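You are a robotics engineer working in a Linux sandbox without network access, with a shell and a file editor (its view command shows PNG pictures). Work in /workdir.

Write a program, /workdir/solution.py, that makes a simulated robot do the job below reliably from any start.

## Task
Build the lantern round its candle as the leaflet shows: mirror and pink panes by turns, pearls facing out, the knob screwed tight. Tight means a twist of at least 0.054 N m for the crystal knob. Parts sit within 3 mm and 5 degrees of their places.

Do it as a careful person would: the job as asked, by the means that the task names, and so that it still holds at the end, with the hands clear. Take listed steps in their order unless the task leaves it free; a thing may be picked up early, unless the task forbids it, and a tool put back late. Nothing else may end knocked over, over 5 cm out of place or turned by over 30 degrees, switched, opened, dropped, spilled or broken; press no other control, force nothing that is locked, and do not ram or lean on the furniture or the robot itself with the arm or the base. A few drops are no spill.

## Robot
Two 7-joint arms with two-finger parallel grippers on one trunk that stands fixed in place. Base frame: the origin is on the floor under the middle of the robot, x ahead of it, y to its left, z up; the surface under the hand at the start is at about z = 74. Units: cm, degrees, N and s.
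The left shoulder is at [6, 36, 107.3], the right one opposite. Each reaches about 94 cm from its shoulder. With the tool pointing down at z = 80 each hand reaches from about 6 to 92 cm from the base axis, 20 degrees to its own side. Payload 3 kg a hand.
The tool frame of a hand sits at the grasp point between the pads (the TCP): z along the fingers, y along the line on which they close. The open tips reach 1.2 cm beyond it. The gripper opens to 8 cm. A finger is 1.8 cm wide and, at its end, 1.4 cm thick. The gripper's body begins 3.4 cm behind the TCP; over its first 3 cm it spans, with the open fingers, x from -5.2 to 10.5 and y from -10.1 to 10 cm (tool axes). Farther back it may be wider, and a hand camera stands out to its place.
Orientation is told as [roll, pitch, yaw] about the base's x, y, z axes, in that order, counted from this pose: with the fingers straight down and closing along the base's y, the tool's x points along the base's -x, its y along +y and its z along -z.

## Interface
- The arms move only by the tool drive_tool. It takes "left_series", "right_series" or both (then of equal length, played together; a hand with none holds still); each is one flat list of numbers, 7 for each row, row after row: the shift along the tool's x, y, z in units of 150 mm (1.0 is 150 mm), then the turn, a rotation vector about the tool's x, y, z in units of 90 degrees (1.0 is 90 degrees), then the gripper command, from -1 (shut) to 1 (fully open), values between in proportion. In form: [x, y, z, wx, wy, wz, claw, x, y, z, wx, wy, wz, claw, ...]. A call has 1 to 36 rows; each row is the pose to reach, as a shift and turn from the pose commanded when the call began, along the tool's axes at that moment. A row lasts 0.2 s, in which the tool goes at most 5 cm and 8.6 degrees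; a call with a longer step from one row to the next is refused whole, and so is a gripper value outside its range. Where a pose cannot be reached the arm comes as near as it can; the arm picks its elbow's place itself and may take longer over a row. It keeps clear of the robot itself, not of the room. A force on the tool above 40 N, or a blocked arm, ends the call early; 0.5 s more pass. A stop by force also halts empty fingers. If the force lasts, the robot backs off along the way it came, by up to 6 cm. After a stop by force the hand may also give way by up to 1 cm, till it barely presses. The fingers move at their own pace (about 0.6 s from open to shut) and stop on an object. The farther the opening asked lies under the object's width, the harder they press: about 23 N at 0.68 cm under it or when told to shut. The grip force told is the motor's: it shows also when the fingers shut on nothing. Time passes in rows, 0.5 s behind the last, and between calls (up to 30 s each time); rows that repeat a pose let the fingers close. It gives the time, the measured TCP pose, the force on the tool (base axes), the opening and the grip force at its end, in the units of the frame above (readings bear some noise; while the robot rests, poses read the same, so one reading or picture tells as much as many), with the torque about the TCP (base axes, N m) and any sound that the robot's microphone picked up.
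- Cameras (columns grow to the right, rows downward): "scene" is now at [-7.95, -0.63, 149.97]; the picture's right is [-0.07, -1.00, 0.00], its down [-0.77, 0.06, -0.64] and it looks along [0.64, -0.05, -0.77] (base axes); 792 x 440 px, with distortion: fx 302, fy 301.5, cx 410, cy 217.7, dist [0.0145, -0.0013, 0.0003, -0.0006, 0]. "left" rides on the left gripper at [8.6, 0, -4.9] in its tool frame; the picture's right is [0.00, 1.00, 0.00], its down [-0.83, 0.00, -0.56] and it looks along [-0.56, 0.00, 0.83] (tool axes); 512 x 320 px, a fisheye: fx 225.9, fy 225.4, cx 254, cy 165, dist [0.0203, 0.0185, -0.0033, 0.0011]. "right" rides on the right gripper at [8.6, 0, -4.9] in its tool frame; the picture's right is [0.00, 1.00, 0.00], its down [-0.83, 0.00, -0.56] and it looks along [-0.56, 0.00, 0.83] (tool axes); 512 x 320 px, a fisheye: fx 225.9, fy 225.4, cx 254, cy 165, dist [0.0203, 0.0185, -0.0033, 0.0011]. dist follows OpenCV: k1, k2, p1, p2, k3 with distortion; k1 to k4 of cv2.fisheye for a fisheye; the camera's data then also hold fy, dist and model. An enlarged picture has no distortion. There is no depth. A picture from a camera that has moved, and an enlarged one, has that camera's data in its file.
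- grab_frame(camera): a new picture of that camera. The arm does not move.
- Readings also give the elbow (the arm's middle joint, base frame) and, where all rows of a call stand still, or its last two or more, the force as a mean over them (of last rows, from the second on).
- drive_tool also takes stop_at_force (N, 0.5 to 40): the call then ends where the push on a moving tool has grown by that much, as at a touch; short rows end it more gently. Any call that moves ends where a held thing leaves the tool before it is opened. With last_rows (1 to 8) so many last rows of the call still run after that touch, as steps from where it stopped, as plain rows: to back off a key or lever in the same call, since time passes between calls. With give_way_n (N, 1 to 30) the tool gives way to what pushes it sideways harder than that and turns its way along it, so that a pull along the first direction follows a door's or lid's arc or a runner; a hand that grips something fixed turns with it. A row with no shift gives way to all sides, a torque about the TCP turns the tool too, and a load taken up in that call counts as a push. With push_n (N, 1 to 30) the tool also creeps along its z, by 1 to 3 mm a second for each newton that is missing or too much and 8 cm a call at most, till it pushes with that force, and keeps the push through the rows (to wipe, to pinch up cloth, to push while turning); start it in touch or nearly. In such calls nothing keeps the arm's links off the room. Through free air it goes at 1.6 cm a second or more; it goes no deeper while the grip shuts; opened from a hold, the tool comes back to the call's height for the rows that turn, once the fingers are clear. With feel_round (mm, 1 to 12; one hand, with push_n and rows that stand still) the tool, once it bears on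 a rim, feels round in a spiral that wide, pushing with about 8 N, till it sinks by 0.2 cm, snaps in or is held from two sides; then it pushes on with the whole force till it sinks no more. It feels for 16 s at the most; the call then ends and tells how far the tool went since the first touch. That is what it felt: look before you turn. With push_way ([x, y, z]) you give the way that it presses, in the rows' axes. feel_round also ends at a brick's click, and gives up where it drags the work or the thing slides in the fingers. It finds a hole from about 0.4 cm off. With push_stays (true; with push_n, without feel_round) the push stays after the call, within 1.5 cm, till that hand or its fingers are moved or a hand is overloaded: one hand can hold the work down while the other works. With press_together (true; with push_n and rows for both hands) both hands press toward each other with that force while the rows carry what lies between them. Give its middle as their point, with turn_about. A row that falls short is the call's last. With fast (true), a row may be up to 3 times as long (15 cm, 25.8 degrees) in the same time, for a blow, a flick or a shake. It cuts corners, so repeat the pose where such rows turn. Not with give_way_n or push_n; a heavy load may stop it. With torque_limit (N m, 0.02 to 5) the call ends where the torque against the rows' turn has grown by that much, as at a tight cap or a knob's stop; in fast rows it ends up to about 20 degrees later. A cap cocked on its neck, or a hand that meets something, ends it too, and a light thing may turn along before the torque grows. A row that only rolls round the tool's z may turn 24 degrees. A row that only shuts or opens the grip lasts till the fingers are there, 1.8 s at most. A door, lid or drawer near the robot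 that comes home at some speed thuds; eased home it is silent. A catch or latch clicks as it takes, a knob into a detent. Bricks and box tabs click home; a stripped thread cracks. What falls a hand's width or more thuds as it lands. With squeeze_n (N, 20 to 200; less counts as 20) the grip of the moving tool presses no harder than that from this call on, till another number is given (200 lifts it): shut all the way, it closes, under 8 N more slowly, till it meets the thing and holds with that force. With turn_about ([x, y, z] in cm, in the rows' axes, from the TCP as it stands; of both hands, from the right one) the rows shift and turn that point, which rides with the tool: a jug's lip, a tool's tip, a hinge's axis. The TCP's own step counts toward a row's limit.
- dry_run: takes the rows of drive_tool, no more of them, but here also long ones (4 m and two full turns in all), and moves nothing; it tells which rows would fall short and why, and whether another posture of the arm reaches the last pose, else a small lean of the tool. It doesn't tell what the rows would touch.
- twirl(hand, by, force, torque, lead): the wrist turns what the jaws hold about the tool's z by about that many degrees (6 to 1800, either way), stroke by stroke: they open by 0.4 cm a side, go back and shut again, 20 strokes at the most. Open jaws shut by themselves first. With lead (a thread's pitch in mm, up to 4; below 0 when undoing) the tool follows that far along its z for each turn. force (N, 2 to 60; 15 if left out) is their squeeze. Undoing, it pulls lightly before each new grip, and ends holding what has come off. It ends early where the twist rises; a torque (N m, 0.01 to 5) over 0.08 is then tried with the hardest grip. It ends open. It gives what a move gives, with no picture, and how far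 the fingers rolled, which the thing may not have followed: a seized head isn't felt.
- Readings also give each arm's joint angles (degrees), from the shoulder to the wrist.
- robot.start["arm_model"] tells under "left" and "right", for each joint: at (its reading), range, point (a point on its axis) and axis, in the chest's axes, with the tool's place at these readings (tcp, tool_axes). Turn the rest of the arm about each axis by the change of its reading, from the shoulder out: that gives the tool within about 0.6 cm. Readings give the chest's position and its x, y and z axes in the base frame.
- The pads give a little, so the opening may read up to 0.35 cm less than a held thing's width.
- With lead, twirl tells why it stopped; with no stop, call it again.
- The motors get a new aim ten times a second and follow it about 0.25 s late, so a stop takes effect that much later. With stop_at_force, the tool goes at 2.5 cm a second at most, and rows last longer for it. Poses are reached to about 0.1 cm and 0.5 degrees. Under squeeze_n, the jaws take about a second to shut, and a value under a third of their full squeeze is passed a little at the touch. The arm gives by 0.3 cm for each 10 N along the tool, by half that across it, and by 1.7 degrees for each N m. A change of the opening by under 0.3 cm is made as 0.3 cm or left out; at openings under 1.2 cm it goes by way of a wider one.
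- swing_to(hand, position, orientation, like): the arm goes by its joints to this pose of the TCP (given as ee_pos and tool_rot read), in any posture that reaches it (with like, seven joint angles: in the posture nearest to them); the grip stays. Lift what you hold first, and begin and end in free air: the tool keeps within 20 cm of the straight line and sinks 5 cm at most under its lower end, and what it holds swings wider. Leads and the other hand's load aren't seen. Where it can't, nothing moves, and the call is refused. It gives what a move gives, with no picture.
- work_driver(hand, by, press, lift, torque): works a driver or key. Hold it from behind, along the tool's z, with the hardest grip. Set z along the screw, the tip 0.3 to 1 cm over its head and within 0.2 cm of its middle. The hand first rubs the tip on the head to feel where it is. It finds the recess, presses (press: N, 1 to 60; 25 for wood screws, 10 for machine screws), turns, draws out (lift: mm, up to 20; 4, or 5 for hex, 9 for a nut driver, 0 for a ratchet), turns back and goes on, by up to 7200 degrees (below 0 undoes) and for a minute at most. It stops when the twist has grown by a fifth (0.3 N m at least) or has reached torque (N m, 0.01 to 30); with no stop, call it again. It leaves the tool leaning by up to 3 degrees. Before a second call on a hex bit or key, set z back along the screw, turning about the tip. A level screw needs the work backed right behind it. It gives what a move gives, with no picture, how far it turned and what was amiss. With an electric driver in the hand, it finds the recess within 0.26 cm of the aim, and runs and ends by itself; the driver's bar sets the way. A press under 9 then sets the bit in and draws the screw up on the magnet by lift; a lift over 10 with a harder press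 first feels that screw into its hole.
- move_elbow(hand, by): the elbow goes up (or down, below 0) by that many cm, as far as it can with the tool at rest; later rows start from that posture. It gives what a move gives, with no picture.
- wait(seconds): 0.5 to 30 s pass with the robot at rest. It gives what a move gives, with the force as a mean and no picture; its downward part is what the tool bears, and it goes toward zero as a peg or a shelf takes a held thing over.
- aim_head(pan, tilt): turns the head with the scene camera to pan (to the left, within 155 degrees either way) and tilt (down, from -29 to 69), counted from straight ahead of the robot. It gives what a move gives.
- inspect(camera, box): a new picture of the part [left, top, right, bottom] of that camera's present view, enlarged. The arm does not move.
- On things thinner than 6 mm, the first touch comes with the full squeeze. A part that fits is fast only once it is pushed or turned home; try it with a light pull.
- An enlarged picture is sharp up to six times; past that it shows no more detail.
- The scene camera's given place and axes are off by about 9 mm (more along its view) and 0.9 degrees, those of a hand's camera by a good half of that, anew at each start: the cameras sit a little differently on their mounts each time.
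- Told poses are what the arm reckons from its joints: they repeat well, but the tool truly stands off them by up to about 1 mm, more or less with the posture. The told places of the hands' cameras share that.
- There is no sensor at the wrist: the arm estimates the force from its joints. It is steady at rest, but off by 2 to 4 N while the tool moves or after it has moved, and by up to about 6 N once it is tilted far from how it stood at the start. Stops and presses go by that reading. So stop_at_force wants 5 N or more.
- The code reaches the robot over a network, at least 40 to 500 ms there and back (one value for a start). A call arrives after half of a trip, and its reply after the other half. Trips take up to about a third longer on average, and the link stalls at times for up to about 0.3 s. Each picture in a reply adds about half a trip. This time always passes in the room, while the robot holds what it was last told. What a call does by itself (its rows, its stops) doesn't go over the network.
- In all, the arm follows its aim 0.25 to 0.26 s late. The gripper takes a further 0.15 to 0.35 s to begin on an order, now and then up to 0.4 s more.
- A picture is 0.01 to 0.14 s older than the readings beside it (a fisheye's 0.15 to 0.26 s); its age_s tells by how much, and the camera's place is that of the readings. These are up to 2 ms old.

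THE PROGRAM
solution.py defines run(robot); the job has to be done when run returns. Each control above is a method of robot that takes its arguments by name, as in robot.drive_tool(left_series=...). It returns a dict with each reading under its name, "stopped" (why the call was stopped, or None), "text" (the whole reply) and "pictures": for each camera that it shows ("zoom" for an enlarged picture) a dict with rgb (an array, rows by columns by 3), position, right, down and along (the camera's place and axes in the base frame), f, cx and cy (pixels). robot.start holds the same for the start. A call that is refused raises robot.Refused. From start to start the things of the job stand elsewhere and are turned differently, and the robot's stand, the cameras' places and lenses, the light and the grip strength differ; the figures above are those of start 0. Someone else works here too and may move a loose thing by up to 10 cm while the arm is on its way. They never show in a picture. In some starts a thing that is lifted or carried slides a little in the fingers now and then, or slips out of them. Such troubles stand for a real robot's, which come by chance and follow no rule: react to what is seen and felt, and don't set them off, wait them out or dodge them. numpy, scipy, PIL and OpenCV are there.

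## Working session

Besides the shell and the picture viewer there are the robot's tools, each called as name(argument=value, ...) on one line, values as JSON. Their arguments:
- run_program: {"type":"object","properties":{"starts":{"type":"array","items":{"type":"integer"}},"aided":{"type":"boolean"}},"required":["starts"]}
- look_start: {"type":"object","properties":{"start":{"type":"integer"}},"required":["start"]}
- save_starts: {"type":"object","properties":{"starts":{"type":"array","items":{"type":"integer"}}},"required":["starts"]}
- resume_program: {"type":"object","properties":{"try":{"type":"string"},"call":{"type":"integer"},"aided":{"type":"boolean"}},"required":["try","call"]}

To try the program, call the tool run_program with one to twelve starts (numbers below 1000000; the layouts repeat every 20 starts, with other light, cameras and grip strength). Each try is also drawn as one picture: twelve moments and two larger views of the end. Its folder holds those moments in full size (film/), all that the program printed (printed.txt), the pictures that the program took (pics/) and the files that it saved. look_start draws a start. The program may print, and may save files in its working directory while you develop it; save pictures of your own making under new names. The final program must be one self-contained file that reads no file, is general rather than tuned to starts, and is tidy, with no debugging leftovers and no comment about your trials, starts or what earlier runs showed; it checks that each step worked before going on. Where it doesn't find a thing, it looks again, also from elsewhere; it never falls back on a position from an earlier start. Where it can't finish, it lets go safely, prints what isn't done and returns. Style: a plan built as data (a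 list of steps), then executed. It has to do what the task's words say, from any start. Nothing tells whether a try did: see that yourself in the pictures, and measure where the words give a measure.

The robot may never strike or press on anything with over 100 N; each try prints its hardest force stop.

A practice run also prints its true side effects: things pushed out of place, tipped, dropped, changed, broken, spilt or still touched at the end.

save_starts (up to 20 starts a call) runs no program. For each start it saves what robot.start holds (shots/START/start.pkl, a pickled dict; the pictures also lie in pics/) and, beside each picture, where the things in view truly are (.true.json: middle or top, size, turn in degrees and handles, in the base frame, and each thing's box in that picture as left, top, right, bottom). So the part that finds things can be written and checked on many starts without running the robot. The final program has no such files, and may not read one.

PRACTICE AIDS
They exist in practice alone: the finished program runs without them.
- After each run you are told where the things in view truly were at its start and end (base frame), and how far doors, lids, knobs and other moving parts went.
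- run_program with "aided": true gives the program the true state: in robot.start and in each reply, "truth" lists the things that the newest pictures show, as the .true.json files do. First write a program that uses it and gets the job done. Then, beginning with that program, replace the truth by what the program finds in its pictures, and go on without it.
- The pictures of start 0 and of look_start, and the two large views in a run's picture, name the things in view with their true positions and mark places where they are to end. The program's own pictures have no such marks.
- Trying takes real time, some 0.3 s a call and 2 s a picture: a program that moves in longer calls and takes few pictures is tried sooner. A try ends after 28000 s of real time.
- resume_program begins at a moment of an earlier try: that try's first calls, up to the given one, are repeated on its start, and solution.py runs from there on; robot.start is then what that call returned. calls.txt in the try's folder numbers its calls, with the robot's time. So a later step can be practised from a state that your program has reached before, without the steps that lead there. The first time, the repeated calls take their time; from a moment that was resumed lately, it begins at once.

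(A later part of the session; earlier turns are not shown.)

```bash
cd /workdir && ls && wc -l src/* dev/* && cat build.sh
```

```text
__pycache__
build.sh
dev
layouts.txt
m.png
m2.png
m3.png
m_scene.png
pics
runs
shots
solution.py
src
start0
   132 src/1_geometry.py
   250 src/2_shapes.py
   290 src/3_vision.py
   176 src/4_robot.py
   544 src/5_job.py
    57 dev/base.py
     7 dev/cheat.py
    18 dev/e1.py
    35 dev/e2.py
    51 dev/e3.py
    15 dev/e4.py
    15 dev/e5.py
    65 dev/e6.py
    17 dev/e7.py
    89 dev/e8.py
     5 dev/ed.py
    34 dev/hook.py
  1392 dev/lantern.py
    45 dev/m_frame.py
    47 dev/m_frame2.py
    28 dev/m_frame3.py
    36 dev/m_knob.py
    53 dev/m_rest.py
    98 dev/mock.py
    13 dev/mont.py
     0 dev/mount_s1.pkl
    29 dev/plan.py
    15 dev/rect.py
    31 dev/replay.py
    24 dev/summary.py
    48 dev/tools.py
    50 dev/trace.py
    35 dev/track.py
   119 dev/vis0.py
     2 dev/x_s1.pkl
  3865 total
#!/bin/bash
# ./build.sh            -> final solution.py ;  ./build.sh dev [extra.py] -> with logging hook
cd /workdir
cat src/*.py > dev/lantern.py
if [ "$1" = dev ]; then cat dev/lantern.py $2 dev/hook.py > solution.py; else cp dev/lantern.py solution.py; fi
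python3 -m py_compile solution.py && wc -l solution.py
```

```bash
cd /workdir && cat src/1_geometry.py src/2_shapes.py
```

```text
"""Build the mirror lantern: candle, three mirror panes, three pink panes, roof, knob.

Parts are found by fitting edge models to enlarged pictures. One hand carries a part while the
other hand's camera checks how it hangs in the fingers and where it has to go.
Units: cm, degrees, N. Poses are 4 x 4 matrices in the base frame.
"""
from copy import copy
from dataclasses import dataclass, replace
from itertools import product

import cv2
import numpy as np
from scipy.optimize import least_squares
from scipy.spatial.transform import Rotation

# ------------------------------------------------------------------ geometry

X, Y, Z = np.eye(3)
TAN30 = np.tan(np.pi / 6)
STAR = np.array([way / np.linalg.norm(way) for way in product((-1, 0, 1), repeat=3) if any(way)])


def shift(x=0.0, y=0.0, z=0.0):
    matrix = np.eye(4)
    matrix[:3, 3] = x, y, z
    return matrix


def turn(x=0.0, y=0.0, z=0.0):
    """The turn by a rotation vector in degrees."""
    matrix = np.eye(4)
    matrix[:3, :3] = Rotation.from_rotvec([x, y, z], degrees=True).as_matrix()
    return matrix


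def nudge(six):
    return shift(*six[:3]) @ turn(*six[3:])


def six_of(pose):
    return np.r_[pose[:3, 3], Rotation.from_matrix(pose[:3, :3]).as_rotvec(degrees=True)]


def between(first, second):
    """The second pose as seen from the first."""
    return np.linalg.solve(first, second)


def carry(pose, points):
    return np.asarray(points, float) @ pose[:3, :3].T + pose[:3, 3]


def place_of(pose):
    return pose[:3, 3].copy()


def placed(pose, place):
    moved = pose.copy()
    moved[:3, 3] = place
    return moved


def lifted(pose, height):
    return placed(pose, [*pose[:2, 3], height])


def heading(vector):
    return np.degrees(np.arctan2(vector[1], vector[0]))


def toward(angle):
    return turn(z=angle)[:3, 0]


def tilt_of(pose):
    return np.degrees(np.arccos(np.clip(pose[2, 2], -1, 1)))


def wrap(angle, period=360.0):
    return (angle + period / 2) % period - period / 2


def unit(vector):
    return vector / (np.linalg.norm(vector, axis=-1, keepdims=True) + 1e-12)


def grid(reach, cell):
    """Offsets out to a reach along x, y and z, one to a cell."""
    steps = [np.arange(-round(side / cell), round(side / cell) + 1) * cell for side in reach]
    return np.stack(np.meshgrid(*steps), -1).reshape(-1, 3)


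def apart(first, second):
    """The distance between two poses and the angle between their z axes."""
    return np.linalg.norm(place_of(first) - place_of(second)), tilt_of(between(first, second))


def span(first, second):
    """The distance between two places as seen from above."""
    return np.linalg.norm((np.asarray(first) - second)[..., :2], axis=-1)


def prism(outline, low, high):
    """A convex upright solid as rows of outward planes (normal, offset)."""
    outline = np.array(outline, float)[:, :2]
    sides = np.roll(outline, -1, 0) - outline
    normals = unit(np.c_[sides[:, 1], -sides[:, 0]])
    normals *= np.sign(((outline - outline.mean(0)) * normals).sum(1))[:, None]
    walls = np.c_[normals, np.zeros(len(outline)), (normals * outline).sum(1)]
    return np.r_[walls, [[0, 0, 1, high], [0, 0, -1, -low]]]


def block(x0, x1, y0, y1, z0, z1):
    return prism([(x0, y0), (x1, y0), (x1, y1), (x0, y1)], z0, z1)


def carry_solids(pose, solids):
    turned = [planes[:, :3] @ pose[:3, :3].T for planes in solids]
    return [np.c_[normals, planes[:, 3] + normals @ pose[:3, 3]] for normals, planes in zip(turned, solids)]


def hidden(points, eye, solids):
    """Which points have a solid between themselves and the eye."""
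    found = np.zeros(len(points), bool)
    for planes in solids:
        room = planes[:, 3] - 0.03 - points @ planes[:, :3].T
        rate = (eye - points) @ planes[:, :3].T
        cut = room / np.where(np.abs(rate) < 1e-9, 1e-9, rate)
        found |= np.where(rate < 0, cut, 0).max(1) < np.where(rate >= 0, cut, 1).min(1)
    return found


# ------------------------------------------------------------------ the parts

TABLE = 74.0            # about; the hand cameras measure it
MAT = 1.0               # thickness of the mat under candle, roof and knob
PLATE, FLOOR = 1.0, 1.2     # rim of the frame's base plate, and the level that candle and panes stand on
POST_TOP = 10.0
GROOVE = 4.8            # from the frame's axis to the middle of a pane
CANDLE_RADIUS, CANDLE_HEIGHT, FLAME_TOP = 2.25, 7.15, 8.7
PANE_WIDTH, PANE_HEIGHT, PANE_THICKNESS = 4.6, 10.6, 0.32
PEARL_HEIGHTS = (-1.8, 0, 1.8)      # over the pane's middle
STAND_TOP, STAND_FLOOR = 2.6, 0.6
STAND_SLOTS = [(x, y) for y in (-6, 0, 6) for x in (-4, 4)]
EAVE = 2.8              # the roof's frame lies at its eaves, this far over its foot
ROOF_LEVEL = 12.0       # of the eaves, on the lantern
BOSS_WIDTH, BOSS_FOOT, BOSS_TOP, STUD_TOP = 2.8, 2.2, 4.0, 4.9
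BALL_RADIUS, COLLAR_RADIUS, KNOB_FOOT = 1.37, 0.88, 2.35    # the knob's frame lies in its ball
KNOB_LEAN = 80.0        # of a knob that lies on its side


def circle(radius, z, count):
    angles = np.linspace(0, 2 * np.pi, count, endpoint=False)
    points = np.c_[radius * np.cos(angles), radius * np.sin(angles), np.full(count, float(z))]
    return points, np.c_[-np.sin(angles), np.cos(angles), np.zeros(count)]


def drum(radius, *heights):
    return np.vstack([circle(radius, z, 8)[0] for z in heights])


def hexagon(apothem, z):
    return circle(apothem / np.cos(np.pi / 6), z, 6)[0]


def rectangle(x, y, width, depth, z):
    return np.array([(x + a * width / 2, y + b * depth / 2, z) for a, b in ((-1, -1), (1, -1), (1, 1), (-1, 1))])


class Shape:
    """A part's edges in its own frame, and the convex solids that hide some of them.

    An edge sample is a row of point, direction and contrast. Contrast is 1 where the picture
    gets brighter across the edge, -1 where it gets darker and 0 where that is not known.
    """

    def __init__(self, radius, low, high, rests=(), slack=(0, 0, 0), blur=0.035):
        self.radius, self.low, self.high = radius, low, high
        self.rests = rests          # the ways in which it may stand or lie on the table
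        self.slack = slack          # how far its height, tilt and yaw may be from the nearest of those
        self.blur = blur            # how far its true edges may be from the samples
        self.samples = np.zeros((0, 7))
        self.solids, self.cylinders, self.balls = [], [], []

    @staticmethod
    def rows(points, directions, contrast=0):
        return np.c_[points, np.broadcast_to(directions, points.shape), np.full(len(points), contrast)]

    def line(self, start, end, count, contrast=0):
        start, end = np.array(start, float), np.array(end, float)
        points = start + (0.05 + 0.9 * (np.arange(count)[:, None] + 0.5) / count) * (end - start)
        self.samples = np.r_[self.samples, self.rows(points, unit(end - start), contrast)]

    def loop(self, corners, spacing):
        for start, end in zip(corners, np.roll(corners, -1, 0)):
            self.line(start, end, max(1, round(np.linalg.norm(end - start) / spacing)))

    def ring(self, radius, z, count, pose=np.eye(4)):
        points, directions = circle(radius, z, count)
        self.samples = np.r_[self.samples, self.rows(carry(pose, points), directions @ pose[:3, :3].T)]

    def edges(self, eye):
        """The samples that an eye at this place sees, the outlines of round forms included."""
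        rows = [self.samples]
        for radius, low, high, count in self.cylinders:
            spread = np.degrees(np.arccos(min(1, radius / (np.hypot(*eye[:2]) + 1e-9))))
            for side in (spread, -spread):
                foot = radius * toward(heading(eye) + side)
                rows.append(self.rows(foot + np.linspace(low, high, count)[:, None] * Z, Z))
        for centre, radius, count, cut in self.balls:
            sight = unit(eye - centre)
            across = unit(np.cross(sight, X if abs(sight[0]) < 0.9 else Y))
            axes = np.array([across, np.cross(sight, across), sight])
            ahead = radius ** 2 / np.linalg.norm(eye - centre)
            points, directions = circle(np.sqrt(radius ** 2 - ahead ** 2), ahead, count)
            outline = self.rows(centre + points @ axes, directions @ axes)
            rows.append(outline[outline[:, :3] @ cut[:3] < cut[3]])
        rows = np.vstack(rows)
        return rows[~hidden(rows[:, :3], eye, self.solids)]


def frame_shape():
    """Six posts on a plate; each post is an inner and an outer lip with a groove between."""
    shape = Shape(6.9, 0, POST_TOP, [turn(z=yaw) for yaw in range(0, 60, 6)], (0.1, 0, 5))
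    inner, outer, gap = 4.3, 5.305, 1.9
    for side in range(6):
        def at(out, along, z, side=side):
            return carry(turn(z=30 + 60 * side), (out, along, z))
        for way in (1, -1):
            for out, count, contrast in ((inner, 3, 1), (4.43, 3, -1), (5.17, 5, 1), (outer, 5, -1)):
                shape.line(at(out, way * gap, POST_TOP), at(out, way * out * TAN30, POST_TOP), count, contrast * way)
            for out, top, count in ((inner, 9.8, 8), (outer, 9.8, 8), (4.615, 9.1, 4), (4.99, 9.1, 4)):
                shape.line(at(out, way * gap, PLATE + 0.3), at(out, way * gap, top), count)
            shape.line(at(outer, way * gap, PLATE), at(outer, way * outer * TAN30, PLATE), 2)
            corners = ((inner, gap), (outer, gap), (outer, outer * TAN30), (inner, inner * TAN30))
            shape.solids.append(prism([at(out, way * along, 0) for out, along in corners], PLATE, POST_TOP))
        shape.line(at(outer, outer * TAN30, PLATE + 0.3), at(outer, outer * TAN30, 9.8), 8)
    shape.loop(hexagon(6.0, PLATE), 0.6)
    shape.ring(2.64, 1.55, 24)
    return shape


def stand_shape():
    shape = Shape(12.0, 0, STAND_TOP, [turn(z=yaw) for yaw in range(0, 180, 4)], (0.1, 0, 4))
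    shape.loop(rectangle(0, 0, 16, 18, STAND_TOP), 0.5)
    for x, y in STAND_SLOTS:
        shape.loop(rectangle(x, y, 4.72, 0.4, STAND_TOP), 0.8)
    shape.solids.append(block(-8, 8, -9, 9, 0, STAND_TOP))
    return shape


def candle_shape():
    shape = Shape(CANDLE_RADIUS, 0, FLAME_TOP, [shift(z=MAT), shift()], (0.3, 0, 0))
    shape.ring(CANDLE_RADIUS, CANDLE_HEIGHT - 0.03, 48)
    shape.ring(CANDLE_RADIUS - 0.01, 0, 48)
    shape.cylinders.append((CANDLE_RADIUS + 0.01, 0.3, CANDLE_HEIGHT - 0.3, 20))
    shape.solids.append(prism(circle(CANDLE_RADIUS, 0, 16)[0], 0, CANDLE_HEIGHT))
    return shape


def pane_shape(outline=True, mirror=False):
    """The pane's frame lies in its middle, x along its width; the pearls are on its -y face."""
    half_x, half_y, half_z = PANE_WIDTH / 2, PANE_THICKNESS / 2, PANE_HEIGHT / 2
    shape, upright = Shape(half_x, -half_z, half_z), turn(x=90)
    for y in (-half_y, half_y):
        if outline:
            shape.loop(carry(upright, rectangle(0, 0, PANE_WIDTH, PANE_HEIGHT, -y)), 0.4)
        if mirror:
            shape.loop(carry(upright, rectangle(0, 0, PANE_WIDTH - 1.2, PANE_HEIGHT - 1.2, -y)), 0.8)
    for z in PEARL_HEIGHTS:
        shape.ring(0.49, half_y, 16, shift(z=z) @ upright)
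        shape.balls.append((np.array([0, -0.06, z]), 0.5, 28, np.array([0, 1, 0, -half_y - 0.03])))
        shape.solids.append(np.r_[np.c_[STAR, 0.43 + STAR @ (0, -0.06, z)], [[0, 1, 0, -half_y + 0.03]]])
    if mirror:
        shape.solids.append(block(-half_x, half_x, -half_y, half_y, -half_z, half_z))
    return shape


def roof_shape():
    rests = [shift(z=EAVE + 0.6 * MAT) @ turn(z=yaw) for yaw in range(0, 60, 6)]
    shape = Shape(6.9, -EAVE, STUD_TOP, rests, (0.8, 11, 5))
    eaves, foot, top = hexagon(5.91, 0), hexagon(BOSS_WIDTH / 2, BOSS_FOOT), hexagon(BOSS_WIDTH / 2, BOSS_TOP)
    shape.loop(eaves, 0.45)
    shape.loop(foot, 0.45)
    shape.loop(top, 0.25)
    for eave, low, high in zip(eaves, foot, top):
        shape.line(eave, low, 8)
        shape.line(low, high, 4)
        shape.line(eave, eave - 2.0 * Z, 4)
    shape.cylinders.append((0.295, BOSS_TOP + 0.1, STUD_TOP - 0.3, 4))
    slopes = unit(np.cross(np.roll(eaves, -1, 0) - eaves, foot - eaves))
    body = np.r_[prism(eaves, -2.2, BOSS_FOOT), np.c_[slopes, (slopes * eaves).sum(1)]]
    shape.solids += [body, prism(top, BOSS_FOOT, BOSS_TOP)]
    return shape


def knob_shape():
    upright = [shift(z=KNOB_FOOT)]
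    lying = [shift(z=1.3) @ turn(z=yaw) @ turn(y=KNOB_LEAN) for yaw in range(0, 360, 15)]
    rests = [shift(z=height) @ rest for height in (MAT, 0) for rest in upright + lying]
    shape = Shape(1.6, -KNOB_FOOT, BALL_RADIUS, rests, (0.25, 0, 12), blur=0.07)
    shape.balls.append((np.zeros(3), BALL_RADIUS, 48, np.array([0, 0, -1, 1.05])))
    shape.cylinders.append((COLLAR_RADIUS, 0.1 - KNOB_FOOT, -1.3, 10))
    shape.ring(COLLAR_RADIUS - 0.01, -KNOB_FOOT, 36)
    shape.solids += [prism(circle(COLLAR_RADIUS, 0, 16)[0], -KNOB_FOOT, -1.0),
                     np.c_[STAR, np.full(len(STAR), 0.88 * BALL_RADIUS)]]
    return shape


def gripper_solids(opening):
    """Palm, pads and fingers in the tool frame, a little larger than they are."""
    half = opening / 2
    solids = [block(-5.3, 3.0, -10.2, 10.2, -12, -3.3)]
    for way in (1, -1):
        solids.append(block(-1, 1, way * (half - 0.05), way * (half + 1.55), -0.8, 1.3))
        solids.append(block(-1.1, 1.1, way * (half + 0.8), way * (half + 2.3), -2.0, -0.5))
        solids.append(block(-1.2, 1.2, way * (half + 1.3), way * (half + 2.9), -3.4, -1.5))
    return solids


SHAPES = {
    "frame": frame_shape(), "stand": stand_shape(), "candle": candle_shape(), "roof": roof_shape(),
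    "knob": knob_shape(), "mirror pane": pane_shape(mirror=True), "pink pane": pane_shape(),
    "pearls": pane_shape(outline=False),
}


@dataclass(eq=False)
class Part:
    """A part, its pose and how well the pictures bear that pose out."""
    kind: str
    pose: np.ndarray
    doubt: tuple = (0,) * 6     # of the pose, along and about the part's level axes
    riders: tuple = ()          # the parts that sit in or on it, with poses in its own frame
    share: float = 0.0          # of its visible edge samples, those that lie on an edge in the pictures
    count: int = 0              # visible edge samples

    @property
    def shape(self):
        return SHAPES[self.kind]

    @property
    def place(self):
        return place_of(self.pose)

    @property
    def axes(self):
        """A level frame at the part, turned as the part is."""
        return shift(*self.place) @ turn(z=heading(self.pose[:, 0]))

    def carried(self, pose):
        return replace(self, pose=pose @ self.pose)

    def nudged(self, six):
        return self.carried(self.axes @ nudge(six) @ np.linalg.inv(self.axes))

    def cargo(self):
        return [rider.carried(self.pose) for rider in self.riders]

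    def solids(self):
        return carry_solids(self.pose, self.shape.solids) + solids_of(self.cargo())

    def hull(self, margin=0.0):
        """Points on a drum round the part."""
        shape, up = self.shape, min(margin, 2)
        return carry(self.pose, drum(shape.radius + margin, shape.low - up, shape.high + up))

    def room(self, points):
        """How near the nearest of some points comes to the part or to its riders."""
        gaps = np.maximum(span(points, self.place) - self.shape.radius, points[:, 2] - self.hull()[:, 2].max())
        return min([gaps.min(), *(rider.room(points) for rider in self.cargo())])

    def loosened(self, aside, slack=None):
        """The part with the doubt of one that may have slid so far over the table."""
        up, tilt, yaw = self.shape.slack if slack is None else slack
        return replace(self, doubt=(aside, aside, up, tilt, tilt, yaw))


def solids_of(parts):
    return [solid for part in parts for solid in part.solids()]
```

```bash
cd /workdir && cat src/3_vision.py
```

```text
# ------------------------------------------------------------------ vision

BINS = 12               # edge directions that the search tells apart
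RIM_WHITENESS = 1.05    # a mirror's rim is at least this bright, compared with the stand
GLASS_SHADE = 0.93      # pink glass lets through less than this share of the light
WORK_X, WORK_Y = (24, 84), (-62, 56)        # the part of the table that the hands can work on


def camera_pose(picture):
    axes = np.array([picture["right"], picture["down"], picture["along"]]).T
    pose = shift(*picture["position"])
    pose[:3, :3] = Rotation.from_matrix(axes).as_matrix()
    return pose


class Camera:
    """A camera's lens, and how it truly sits compared with what is told."""

    def __init__(self, name, picture):
        self.name, self.lens, self.error = name, picture, np.eye(4)
        self.doubt = 1.5        # of the places that it sees, till its error has been measured

    def box(self, told, points):
        """The part of the plain picture that shows these points."""
        lens, k = self.lens, self.lens["dist"]
        x, y, z = carry(np.linalg.inv(told @ self.error), points).T
        off = np.hypot(x, y) + 1e-9
        if lens["model"] == "fisheye":
            angle = np.arctan2(off, z)
            scale = angle * np.polyval([k[3], k[2], k[1], k[0], 1], angle ** 2) / off
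        else:
            scale = np.polyval([k[1], k[0], 1], (off / z) ** 2) / z
        pixels = np.c_[lens["cx"] + lens["f"] * x * scale, lens["cy"] + lens["fy"] * y * scale]
        size = np.array(lens["rgb"].shape[1::-1])
        low = np.clip(pixels.min(0), 0, size - 24)
        return [int(edge) for edge in (*low, *np.clip(pixels.max(0), low + 24, size))]


class View:
    """An enlarged picture, with the solids that stood in the way when it was taken."""

    def __init__(self, picture, camera, screens=()):
        self.camera, self.told, self.screens = camera, camera_pose(picture), list(screens)
        self.focal, self.centre = picture["f"], np.array([picture["cx"], picture["cy"]])
        self.rgb = picture["rgb"]
        self.size = np.array(self.rgb.shape[1::-1])
        self.image = cv2.GaussianBlur(16 * np.sqrt(self.rgb.astype(np.float32) + 8), (0, 0), 0.8)
        self.maps = {}

    @property
    def pose(self):
        return self.told @ self.camera.error

    def pixels(self, points):
        """Where points given in the camera's own frame show."""
        return self.centre + self.focal * points[..., :2] / np.maximum(points[..., 2:], 0.1)

    def scale(self, place):
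        """Pixels to a centimetre at a place."""
        return self.focal / np.linalg.norm(place - place_of(self.pose))

    def colours(self, points):
        at = self.pixels(carry(np.linalg.inv(self.pose), points)).astype(np.float32)
        return cv2.remap(self.rgb, at[None, :, 0], at[None, :, 1], cv2.INTER_LINEAR)[0]

    def outline(self, shape, pose, screens=()):
        """A part's visible samples, their places in the camera's frame and their picture normals."""
        eye, seen = place_of(self.pose), between(self.pose, pose)
        rows = shape.edges(carry(np.linalg.inv(pose), eye))
        rows = rows[~hidden(carry(pose, rows[:, :3]), eye, [*self.screens, *screens])]
        points = carry(seen, rows[:, :3])
        along = unit(self.pixels(carry(seen, rows[:, :3] + 0.01 * rows[:, 3:6])) - self.pixels(points))
        return rows, points, np.c_[-along[:, 1], along[:, 0]]

    def edge_maps(self, spread):
        """For each direction, the evidence of an edge within so many pixels, less the clutter there."""
        if not self.maps:
            dx, dy = (cv2.Sobel(self.image, cv2.CV_32F, *order) / 8 for order in ((1, 0), (0, 1)))
            best = (dx * dx + dy * dy).argmax(2)[..., None]
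            dx, dy = (np.take_along_axis(slope, best, 2)[..., 0] for slope in (dx, dy))
            size, angle = np.hypot(dx, dy), np.arctan2(dy, dx)
            grain = 2.5 * np.median(size) + 0.3
            strength = np.clip((size - grain) / (size + 2 * grain), 0, 1)
            self.maps[0] = [strength * np.cos(angle - b * np.pi / BINS) ** 16 for b in range(BINS)]
        if spread not in self.maps:
            disc = cv2.getStructuringElement(cv2.MORPH_ELLIPSE, (2 * spread + 1,) * 2)
            maps = np.array([cv2.dilate(layer, disc) for layer in self.maps[0]])
            maps[:, [0, -1]] = maps[:, :, [0, -1]] = 0
            self.maps[spread] = maps - 0.6 * maps.mean(0)
        return self.maps[spread]

    def nearest_edges(self, pixels, normals, contrast, reach):
        """How far along its normal each sample finds an edge, and that edge's strength."""
        steps = np.arange(-reach - 1, reach + 1.01, 0.5)
        profile = 0
        for aside in (-1.5, 0, 1.5):
            start = pixels + aside * np.c_[-normals[:, 1], normals[:, 0]]
            at = (start[:, None] + steps[:, None] * normals[:, None]).astype(np.float32)
            profile += cv2.remap(self.image, at[..., 0], at[..., 1], cv2.INTER_LINEAR,
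                                 borderMode=cv2.BORDER_REPLICATE) / 3
        slope, steps = profile[:, 2:] - profile[:, :-2], steps[2:-2]
        size = np.sqrt((slope ** 2).mean(2)) * (contrast[:, None] * slope.mean(2) >= 0)
        before, here, after = size[:, :-2], size[:, 1:-1], size[:, 2:]
        merit = (here >= before) * (here > after) * np.sqrt(here) * np.exp(-(steps / reach) ** 2)
        pick = np.arange(len(pixels)), merit.argmax(1)
        fine = 0.25 * (before - after)[pick] / np.minimum((before - 2 * here + after)[pick], -1e-6)
        return steps[pick[1]] + fine, here[pick] * (merit[pick] > 0)


def search(views, shape, poses, offsets, cell, screens=(), samples=160):
    """Try each pose moved by each offset; returns (score, pose) of each pose's best offset, best first."""
    found = []
    for pose in poses:
        scores = np.zeros(len(offsets))
        for view in views:
            _, points, normals = view.outline(shape, pose, screens)
            if len(points) < 12:
                continue
            some = np.unique(np.linspace(0, len(points) - 1, samples).astype(int))
            maps = view.edge_maps(max(1, round(0.6 * cell * view.scale(place_of(pose)))))
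            bins = np.round(np.arctan2(*normals[some].T[::-1]) / np.pi * BINS).astype(np.int32) % BINS
            moves = (offsets @ view.pose[:3, :3]).astype(np.float32)
            x, y, z = (moves[:, None, k] + points[some, k].astype(np.float32) for k in range(3))
            zoom = np.float32(view.focal) / np.maximum(z, 0.1)
            column, row = (np.clip(side * zoom + np.float32(middle + 0.5), 0, size - 1).astype(np.int32)
                           for side, middle, size in zip((x, y), view.centre, view.size))
            scores += maps.take((bins * view.size[1] + row) * view.size[0] + column).mean(1) / len(views)
        found.append((scores.max(), shift(*offsets[scores.argmax()]) @ pose))
    return sorted(found, key=lambda item: -item[0])


def edge_terms(view, part, screens, reach):
    """Rows of miss, weight, tolerance and hit limit (pixels), then slopes by the part's and the camera's pose."""
    rows, points, normals = view.outline(part.shape, part.pose, screens)
    pixels = view.pixels(points)
    inside = ((pixels > 4) & (pixels < view.size - 5)).all(1)
    rows, points, normals, pixels = rows[inside], points[inside], normals[inside], pixels[inside]
    if not len(rows):
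        return np.zeros((0, 16))
    scale = view.scale(part.place)
    reach = max(2, round(max(reach, 1.5 * part.shape.blur) * scale))
    offset, strength = view.nearest_edges(pixels, normals, rows[:, 6], reach)
    pull = np.c_[normals, -(normals * points[:, :2]).sum(1) / points[:, 2]] * view.focal / points[:, 2:]
    push = pull @ between(view.pose, part.axes)[:3, :3]
    arms = carry(between(part.axes, part.pose), rows[:, :3])
    limits = np.tile([reach / 4, max(1.0, part.shape.blur * scale)], (len(rows), 1))
    return np.c_[-offset, np.minimum(strength / 6, 1) * (strength > 1.2), limits,
                 push, np.radians(np.cross(arms, push)), -pull, np.radians(np.cross(pull, points))]


def fit(views, parts, screens=(), reach=0.2, camera=None, camera_doubt=(0,) * 6):
    """Pull the parts' poses (and one camera's error) onto the pictures' edges, each within its doubt."""
    parts = [replace(part) for part in parts]
    doubt = np.concatenate([*(part.doubt for part in parts), camera_doubt]).astype(float)
    free, total = doubt > 0, np.zeros(len(doubt))
    stiffness = (3 / doubt[free]) ** 2
    for width in np.r_[np.geomspace(reach, 0.06, 5), 0.05, 0.05] if free.any() else [0.06]:
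        others = [part.cargo() + parts[:index] + parts[index + 1:] for index, part in enumerate(parts)]
        blocks = []
        for (index, part), view in product(enumerate(parts), views):
            terms = edge_terms(view, part, [*screens, *solids_of(others[index])], width)
            slopes = np.zeros((len(terms), len(doubt)))
            slopes[:, 6 * index:6 * index + 6] = terms[:, 4:10]
            slopes[:, -6:] = terms[:, 10:] * (view.camera is camera)
            blocks.append(np.c_[np.full(len(terms), index), terms[:, :4], slopes[:, free]])
        rows = np.vstack(blocks)
        (owner, misses, weights, tolerance, limit), slopes = rows[:, :5].T, rows[:, 5:]
        step = np.zeros(len(doubt))
        for _ in range(6):
            left = misses + slopes @ step[free]
            trust = weights / (tolerance ** 2 + left ** 2)
            step[free] = -np.linalg.solve(slopes.T @ (slopes * trust[:, None]) + np.diag(stiffness),
                                          slopes.T @ (trust * misses) + stiffness * total[free])
        total += step
        for index, part in enumerate(parts):
            part.pose = part.nudged(step[6 * index:6 * index + 6]).pose
            hits = ((np.abs(left) < limit) & (weights > 0))[owner == index]
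            part.share, part.count = hits.sum() / max(12, len(hits)), len(hits)
        if camera:
            camera.error = camera.error @ nudge(step[-6:])
    return parts


def home_in(views, part, screens=()):
    """Search the part's doubt from coarse to fine, then fit it."""
    shape, doubt = part.shape, np.add(part.doubt, max(view.camera.doubt for view in views))
    size = max(shape.radius, shape.high, -shape.low)
    cell = max(0.1, doubt[:3].max() / 8, np.radians(doubt[3:].max()) * size / 4)
    offsets, turned = np.zeros(3), np.zeros(3)
    reach, covers = doubt[:3], [*screens, *solids_of(part.cargo())]
    while True:
        for _ in range(2):
            steps = np.degrees(cell / size) * np.vstack([np.zeros(3), *(k * np.eye(3) for k in (1, -1, 2, -2))])
            turns = [step for step in turned + steps if (np.abs(step) <= doubt[3:] + 1e-6).all()]
            tried = offsets + grid(reach, cell)
            tried = tried[(np.abs(tried) <= doubt[:3] + cell / 2).all(1)]
            poses = [part.nudged((0, 0, 0, *step)).pose for step in turns]
            best = search(views, shape, poses, tried @ part.axes[:3, :3].T, cell, covers)[0][1]
            offsets, turned = np.split(six_of(between(part.axes, best @ between(part.pose, part.axes))), 2)
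            reach = np.full(3, 3 * cell)
        if cell <= 0.1:
            return fit(views, [replace(part, pose=best, doubt=doubt)], screens, 0.15)[0]
        cell = max(0.1, cell / 2)
        reach = np.full(3, 4 * cell)


def fit_pair(views, anchor, part):
    """Fit two parts to one hand's pictures of each and the other hand's picture of both.

    The arms' reckonings differ a little, so the other hand's camera is first moved till it sees
    the anchor where the first one does.
    """
    anchor, seen = (home_in(some, anchor, part.solids()) for some in (views[:-1], views[-1:]))
    camera = views[-1].camera = copy(views[-1].camera)
    camera.error = between(views[-1].told, anchor.pose @ between(seen.pose, views[-1].pose))
    part = home_in(views[1:], part, anchor.solids())
    return fit(views, [anchor, part], reach=0.1, camera=camera, camera_doubt=np.repeat((0.05, 0.1), 3))


def identify(views, kind, place, screens=()):
    """The pose of a part that rests near a place on the table, in whichever way fits the pictures best."""
    shape = SHAPES[kind]
    poses = [shift(*place) @ rest for rest in shape.rests]
    found = search(views, shape, poses, grid((2, 2, 0), 0.25), 0.25, screens)
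    parts = [home_in(views, Part(kind, pose).loosened(0.6), screens) for _, pose in found[:3]]
    return max(parts, key=lambda part: search(views, shape, [part.pose], np.zeros((1, 3)), 0.1, screens)[0][0])


def read_slot(views, stand, slot):
    """The pane in a slot of the stand, with its pose in the stand's frame; None if the slot is empty."""
    wood = carry(stand.pose, np.linspace(-8, 8, 17)[:, None] * Y + STAND_TOP * Z)

    def whiteness(view, points):
        return view.colours(points).min(1) / np.median(view.colours(wood).mean(1))

    def pearliness(pose):
        pearls = carry(stand.pose @ pose, [(0, -0.42, z) for z in PEARL_HEIGHTS])
        glass = carry_solids(stand.pose @ pose, SHAPES["mirror pane"].solids[-1:])
        return max(np.median(whiteness(view, pearls) * ~hidden(pearls, place_of(view.pose), glass)) for view in views)

    pose = max((shift(*slot, STAND_FLOOR + PANE_HEIGHT / 2) @ turn(z=yaw) for yaw in (0, 180)), key=pearliness)
    rim = carry(stand.pose @ pose, np.linspace(-2, 2, 15)[:, None] * X + PANE_HEIGHT / 2 * Z)
    if np.median([whiteness(view, rim) for view in views]) > RIM_WHITENESS:
        return Part("mirror pane", pose)
    inside, outside = (carry(stand.pose @ pose, list(product((-x, x), [0], np.linspace(-2.5, 5, 12))))
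                       for x in (PANE_WIDTH / 2 - 0.4, PANE_WIDTH / 2 + 0.4))
    shade = min(np.median(view.colours(inside).mean(1) / (view.colours(outside).mean(1) + 0.1)) for view in views)
    return Part("pink pane", pose) if shade < GLASS_SHADE else None


def measure_camera(views, frames, level, level_doubt):
    """From the poses at which one camera's pictures show the frame: the camera's error, the frame's
    pose, and how far the pictures disagree on it (in multiples of what the arm's reckoning explains)."""
    seen = [between(view.pose, frame.pose) for view, frame in zip(views, frames)]
    start = shift(*frames[0].place[:2], level) @ turn(z=heading(frames[0].pose[:, 0]))

    def standing(guess):
        return start @ shift(*guess[6:9]) @ turn(z=guess[9])

    def misses(guess):
        poses = [view.told @ nudge(guess[:6]) @ pose for view, pose in zip(views, seen)]
        offsets = [six_of(between(standing(guess), pose)) / (0.05, 0.05, 0.05, 0.2, 0.2, 0.1) for pose in poses]
        return np.r_[np.ravel(offsets), guess[:6], guess[8] / level_doubt]

    best = least_squares(misses, np.zeros(10), loss="soft_l1")
    return nudge(best.x[:6]), standing(best.x), np.abs(best.fun[:-7]).max()


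def scan(view, kind, middle, reach, screens=()):
    """The likeliest poses (with scores) of a part that rests on the table within reach of a place."""
    shape, level = SHAPES[kind], middle[2]
    low, high = np.clip([middle[:2] - reach, middle[:2] + reach], *np.transpose([WORK_X, WORK_Y]))
    counts = np.ceil((high - low + 0.1) / (view.pose[2, 3] - level) * 4)
    tile, cell = (high - low) / counts, np.clip(shape.radius / 6, 0.25, 0.5)
    found = []
    for index in product(*map(np.arange, counts)):
        poses = [shift(*low + tile * np.add(index, 0.5), level) @ rest for rest in shape.rests]
        found += search([view], shape, poses, grid((*tile / 2, 0), cell), cell, screens, 120)[:2]
    return found


def likeliest(found, count=3):
    """The best poses among some (score, pose) pairs that lie well apart."""
    kept = []
    for _, pose in sorted(found, key=lambda item: -item[0]):
        if all(apart(pose, other)[0] > 2 for other in kept):
            kept.append(pose)
    return kept[:count]
```

```bash
cd /workdir && cat src/4_robot.py
```

```text
# ------------------------------------------------------------------ the robot

FINGERS_DOWN = np.diag([-1.0, 1.0, -1.0, 1.0])
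WRIST_MIDDLE, WRIST_RANGE = -45.0, 164.0        # of the last joint
HAND_LENGTH, WRIST_OFFSET = 21.0, 8.8           # from the TCP back to the last joint, and on to the wrist
ARM_REACH = 72.0        # from the shoulder to the wrist
FULL_OPENING = 8.0
TOUCH = 7.0             # the force at which a feeling move stops
HAND_HULL = np.vstack([list(product((-5.2, 3), range(-10, 11, 5), (-3.4, -10))),
                       list(product((5.5, 8, 10.5), (-3, 0, 3), (-3.4, -8))), drum(8, -16, -23, -30)])


class Trouble(Exception):
    """A step did not work; the text tells what is amiss."""


def tool_at(place, yaw, pitch=0.0):
    """Fingers down; with a pitch above 0 they lean toward the hand's camera."""
    return shift(*place) @ turn(z=yaw) @ turn(y=pitch) @ FINGERS_DOWN


def yaw_and_lean(tool):
    """A tool's turn as a yaw, followed by a lean about a level axis."""
    rotation = tool @ FINGERS_DOWN
    yaw = np.degrees(np.arctan2(rotation[1, 0] - rotation[0, 1], rotation[0, 0] + rotation[1, 1]))
    return yaw, six_of(turn(z=-yaw) @ rotation)[3:]


class Link:
    """The robot with its newest readings."""

    def __init__(self, robot):
        self.robot, self.readings = robot, robot.start

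    def call(self, name, **arguments):
        try:
            reply = getattr(self.robot, name)(**arguments)
        except self.robot.Refused as refusal:
            raise Trouble(f"{name} was refused: {refusal}") from refusal
        if "left_ee_pos" in reply:
            self.readings = reply
        return reply


class Hand:
    def __init__(self, link, side):
        self.link, self.side = link, side
        self.sign = 1 if side == "left" else -1
        self.camera = Camera(side, link.readings["pictures"][side])
        self.mount = between(self.tool, camera_pose(self.camera.lens))
        self.shoulder = np.add(link.readings["chest position"], link.readings["arm_model"][side]["point"][0])
        self.aim, self.gap = self.tool, FULL_OPENING
        self.load = None            # the part in the fingers, with its pose in the tool frame
        self.source = None          # the tool's pose when it took that part

    def reading(self, name):
        return self.link.readings[f"{self.side}_{name}"]

    @property
    def tool(self):
        pose = shift(*self.reading("ee_pos"))
        pose[:3, :3] = Rotation.from_euler("xyz", self.reading("tool_rot"), degrees=True).as_matrix()
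        return pose @ FINGERS_DOWN

    @property
    def opening(self):
        return self.reading("opening")

    def solids(self):
        return carry_solids(self.tool, gripper_solids(self.opening))

    def easy_yaw(self, place):
        """The yaw at which the wrist stands in the middle of its range."""
        return heading(np.asarray(place) - self.shoulder) + self.sign * WRIST_MIDDLE

    def strain(self, tool):
        """How far a pose turns the wrist from the middle of its range."""
        return abs(wrap(yaw_and_lean(tool)[0] - self.easy_yaw(place_of(tool))))

    def stretch(self, tool):
        """How far a pose lies beyond the arm's reach; below 0 within it."""
        x, y, z = carry(np.linalg.inv(tool), self.shoulder)
        return np.hypot(np.hypot(x, y) - WRIST_OFFSET, z + HAND_LENGTH) - ARM_REACH

    def path(self, goal, pace):
        """Poses from the present aim to a goal, the wrist turning the way that its range allows."""
        (yaw0, lean0), (yaw1, lean1) = yaw_and_lean(self.aim), yaw_and_lean(goal)
        start, end = place_of(self.aim), place_of(goal)
        easy = self.easy_yaw(start)
        now = easy + self.sign * (self.reading("joint angles")[6] - WRIST_MIDDLE)
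        yaw0 = now + wrap(yaw0 - now)
        if abs(wrap(yaw1 - yaw0)) < 10 and np.linalg.norm((end - start)[:2]) < 5:
            yaw1 = yaw0 + wrap(yaw1 - yaw0)
        else:
            yaw1 = self.easy_yaw(end) + wrap(yaw1 - self.easy_yaw(end))
        angle = abs(yaw1 - yaw0) + np.linalg.norm(lean1 - lean0)
        count = int(np.ceil(max(np.linalg.norm(end - start) / pace, angle / min(8, 4 * pace), 1)))
        return [shift(*start + share * (end - start)) @ turn(z=yaw0 + share * (yaw1 - yaw0))
                @ turn(*lean0 + share * (lean1 - lean0)) @ FINGERS_DOWN
                for share in np.arange(1, count + 1) / count]

    def series(self, poses):
        claw = 2 * self.gap / FULL_OPENING - 1
        rows = [(*six_of(between(self.aim, pose)) / (15, 15, 15, 90, 90, 90), claw) for pose in poses]
        return {f"{self.side}_series": [float(number) for row in rows for number in row]}

    def drive(self, poses, **options):
        """Play poses as rows; returns the reply of the last call made."""
        while poses:
            count = next((k for k, pose in enumerate(poses)
                          if k == 36 or np.linalg.norm(six_of(between(self.aim, pose))[3:]) > 165), len(poses))
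            reply = self.link.call("drive_tool", **self.series(poses[:count]), **options)
            self.aim, poses = poses[count - 1], poses[count:]
            miss = six_of(between(self.aim, self.tool))
            if reply["stopped"] or np.linalg.norm(miss[:3]) > 0.5 or np.linalg.norm(miss[3:]) > 1.5:
                self.aim = self.tool
            if reply["stopped"]:
                break
        return reply

    def move(self, goal, pace=4.0, rest=0, leeway=1.0):
        """Go straight to a goal through free air."""
        poses = self.path(goal, pace)
        reply = self.drive(poses + poses[-1:] * rest)
        self.aim = self.aim @ nudge(0.3 * six_of(between(self.aim, self.tool)))
        miss = six_of(between(goal, self.tool))
        if reply["stopped"] or np.linalg.norm(miss[:3]) > leeway or np.linalg.norm(miss[3:]) > 3 * leeway:
            why = reply["stopped"] or "it is out of reach"
            raise Trouble(f"the {self.side} hand did not get to {place_of(goal).round()}: {why}")

    def feel(self, goal, enough, pace=0.5):
        """Go toward a goal till the tool is near enough or bears on something; returns how far short it is."""
        short = np.inf
        for _ in range(5):
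            self.drive(self.path(goal, pace), stop_at_force=TOUCH)
            before, short = short, np.linalg.norm(place_of(goal) - place_of(self.tool))
            if short < enough or before - short < 0.1:
                break
        return short

    def travel(self, goal, height, rest=0, leeway=1.0):
        """Rise to a safe height, cross over there and come down on the goal."""
        if self.aim[2, 3] < height - 0.5:
            self.move(lifted(self.aim, height), leeway=5)
        if goal[2, 3] < height - 0.5:
            self.move(lifted(goal, height), leeway=max(leeway, 2))
        self.move(goal, rest=rest, leeway=leeway)

    def fingers(self, gap):
        """Set the opening; 0 grips as hard as the hand can."""
        self.gap = min(gap, FULL_OPENING)
        self.drive([self.aim] * 3)

    def viewpoint(self, target, distance, yaw, pitch=0.0, angle=26.0):
        """The tool pose whose camera sees a target at an angle from the fingers' direction.

        Where that is out of reach, the pose leans about the target toward the shoulder.
        """
        sight = np.array([-np.sin(np.radians(angle)), 0, np.cos(np.radians(angle))])
        pose = tool_at(np.zeros(3), yaw, pitch) @ shift(*-place_of(self.mount) - distance * sight)
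        axis = unit(np.cross(Z, self.shoulder - target))
        poses = [shift(*target) @ turn(*lean * axis) @ pose for lean in range(0, 25, 3)]
        return next((pose for pose in poses if self.stretch(pose) < -2), poses[-1])

    def look(self, points, screens):
        """An enlarged picture of some points, taken once the arm has come to rest."""
        for _ in range(5):
            before = self.tool
            self.link.call("wait", seconds=0.5)
            if np.abs(six_of(between(before, self.tool)) / np.repeat((0.025, 0.15), 3)).max() < 1:
                break
        box = self.camera.box(self.tool @ self.mount, points)
        picture = self.link.call("inspect", camera=self.side, box=box)["pictures"]["zoom"]
        return View(picture, self.camera, screens)
```

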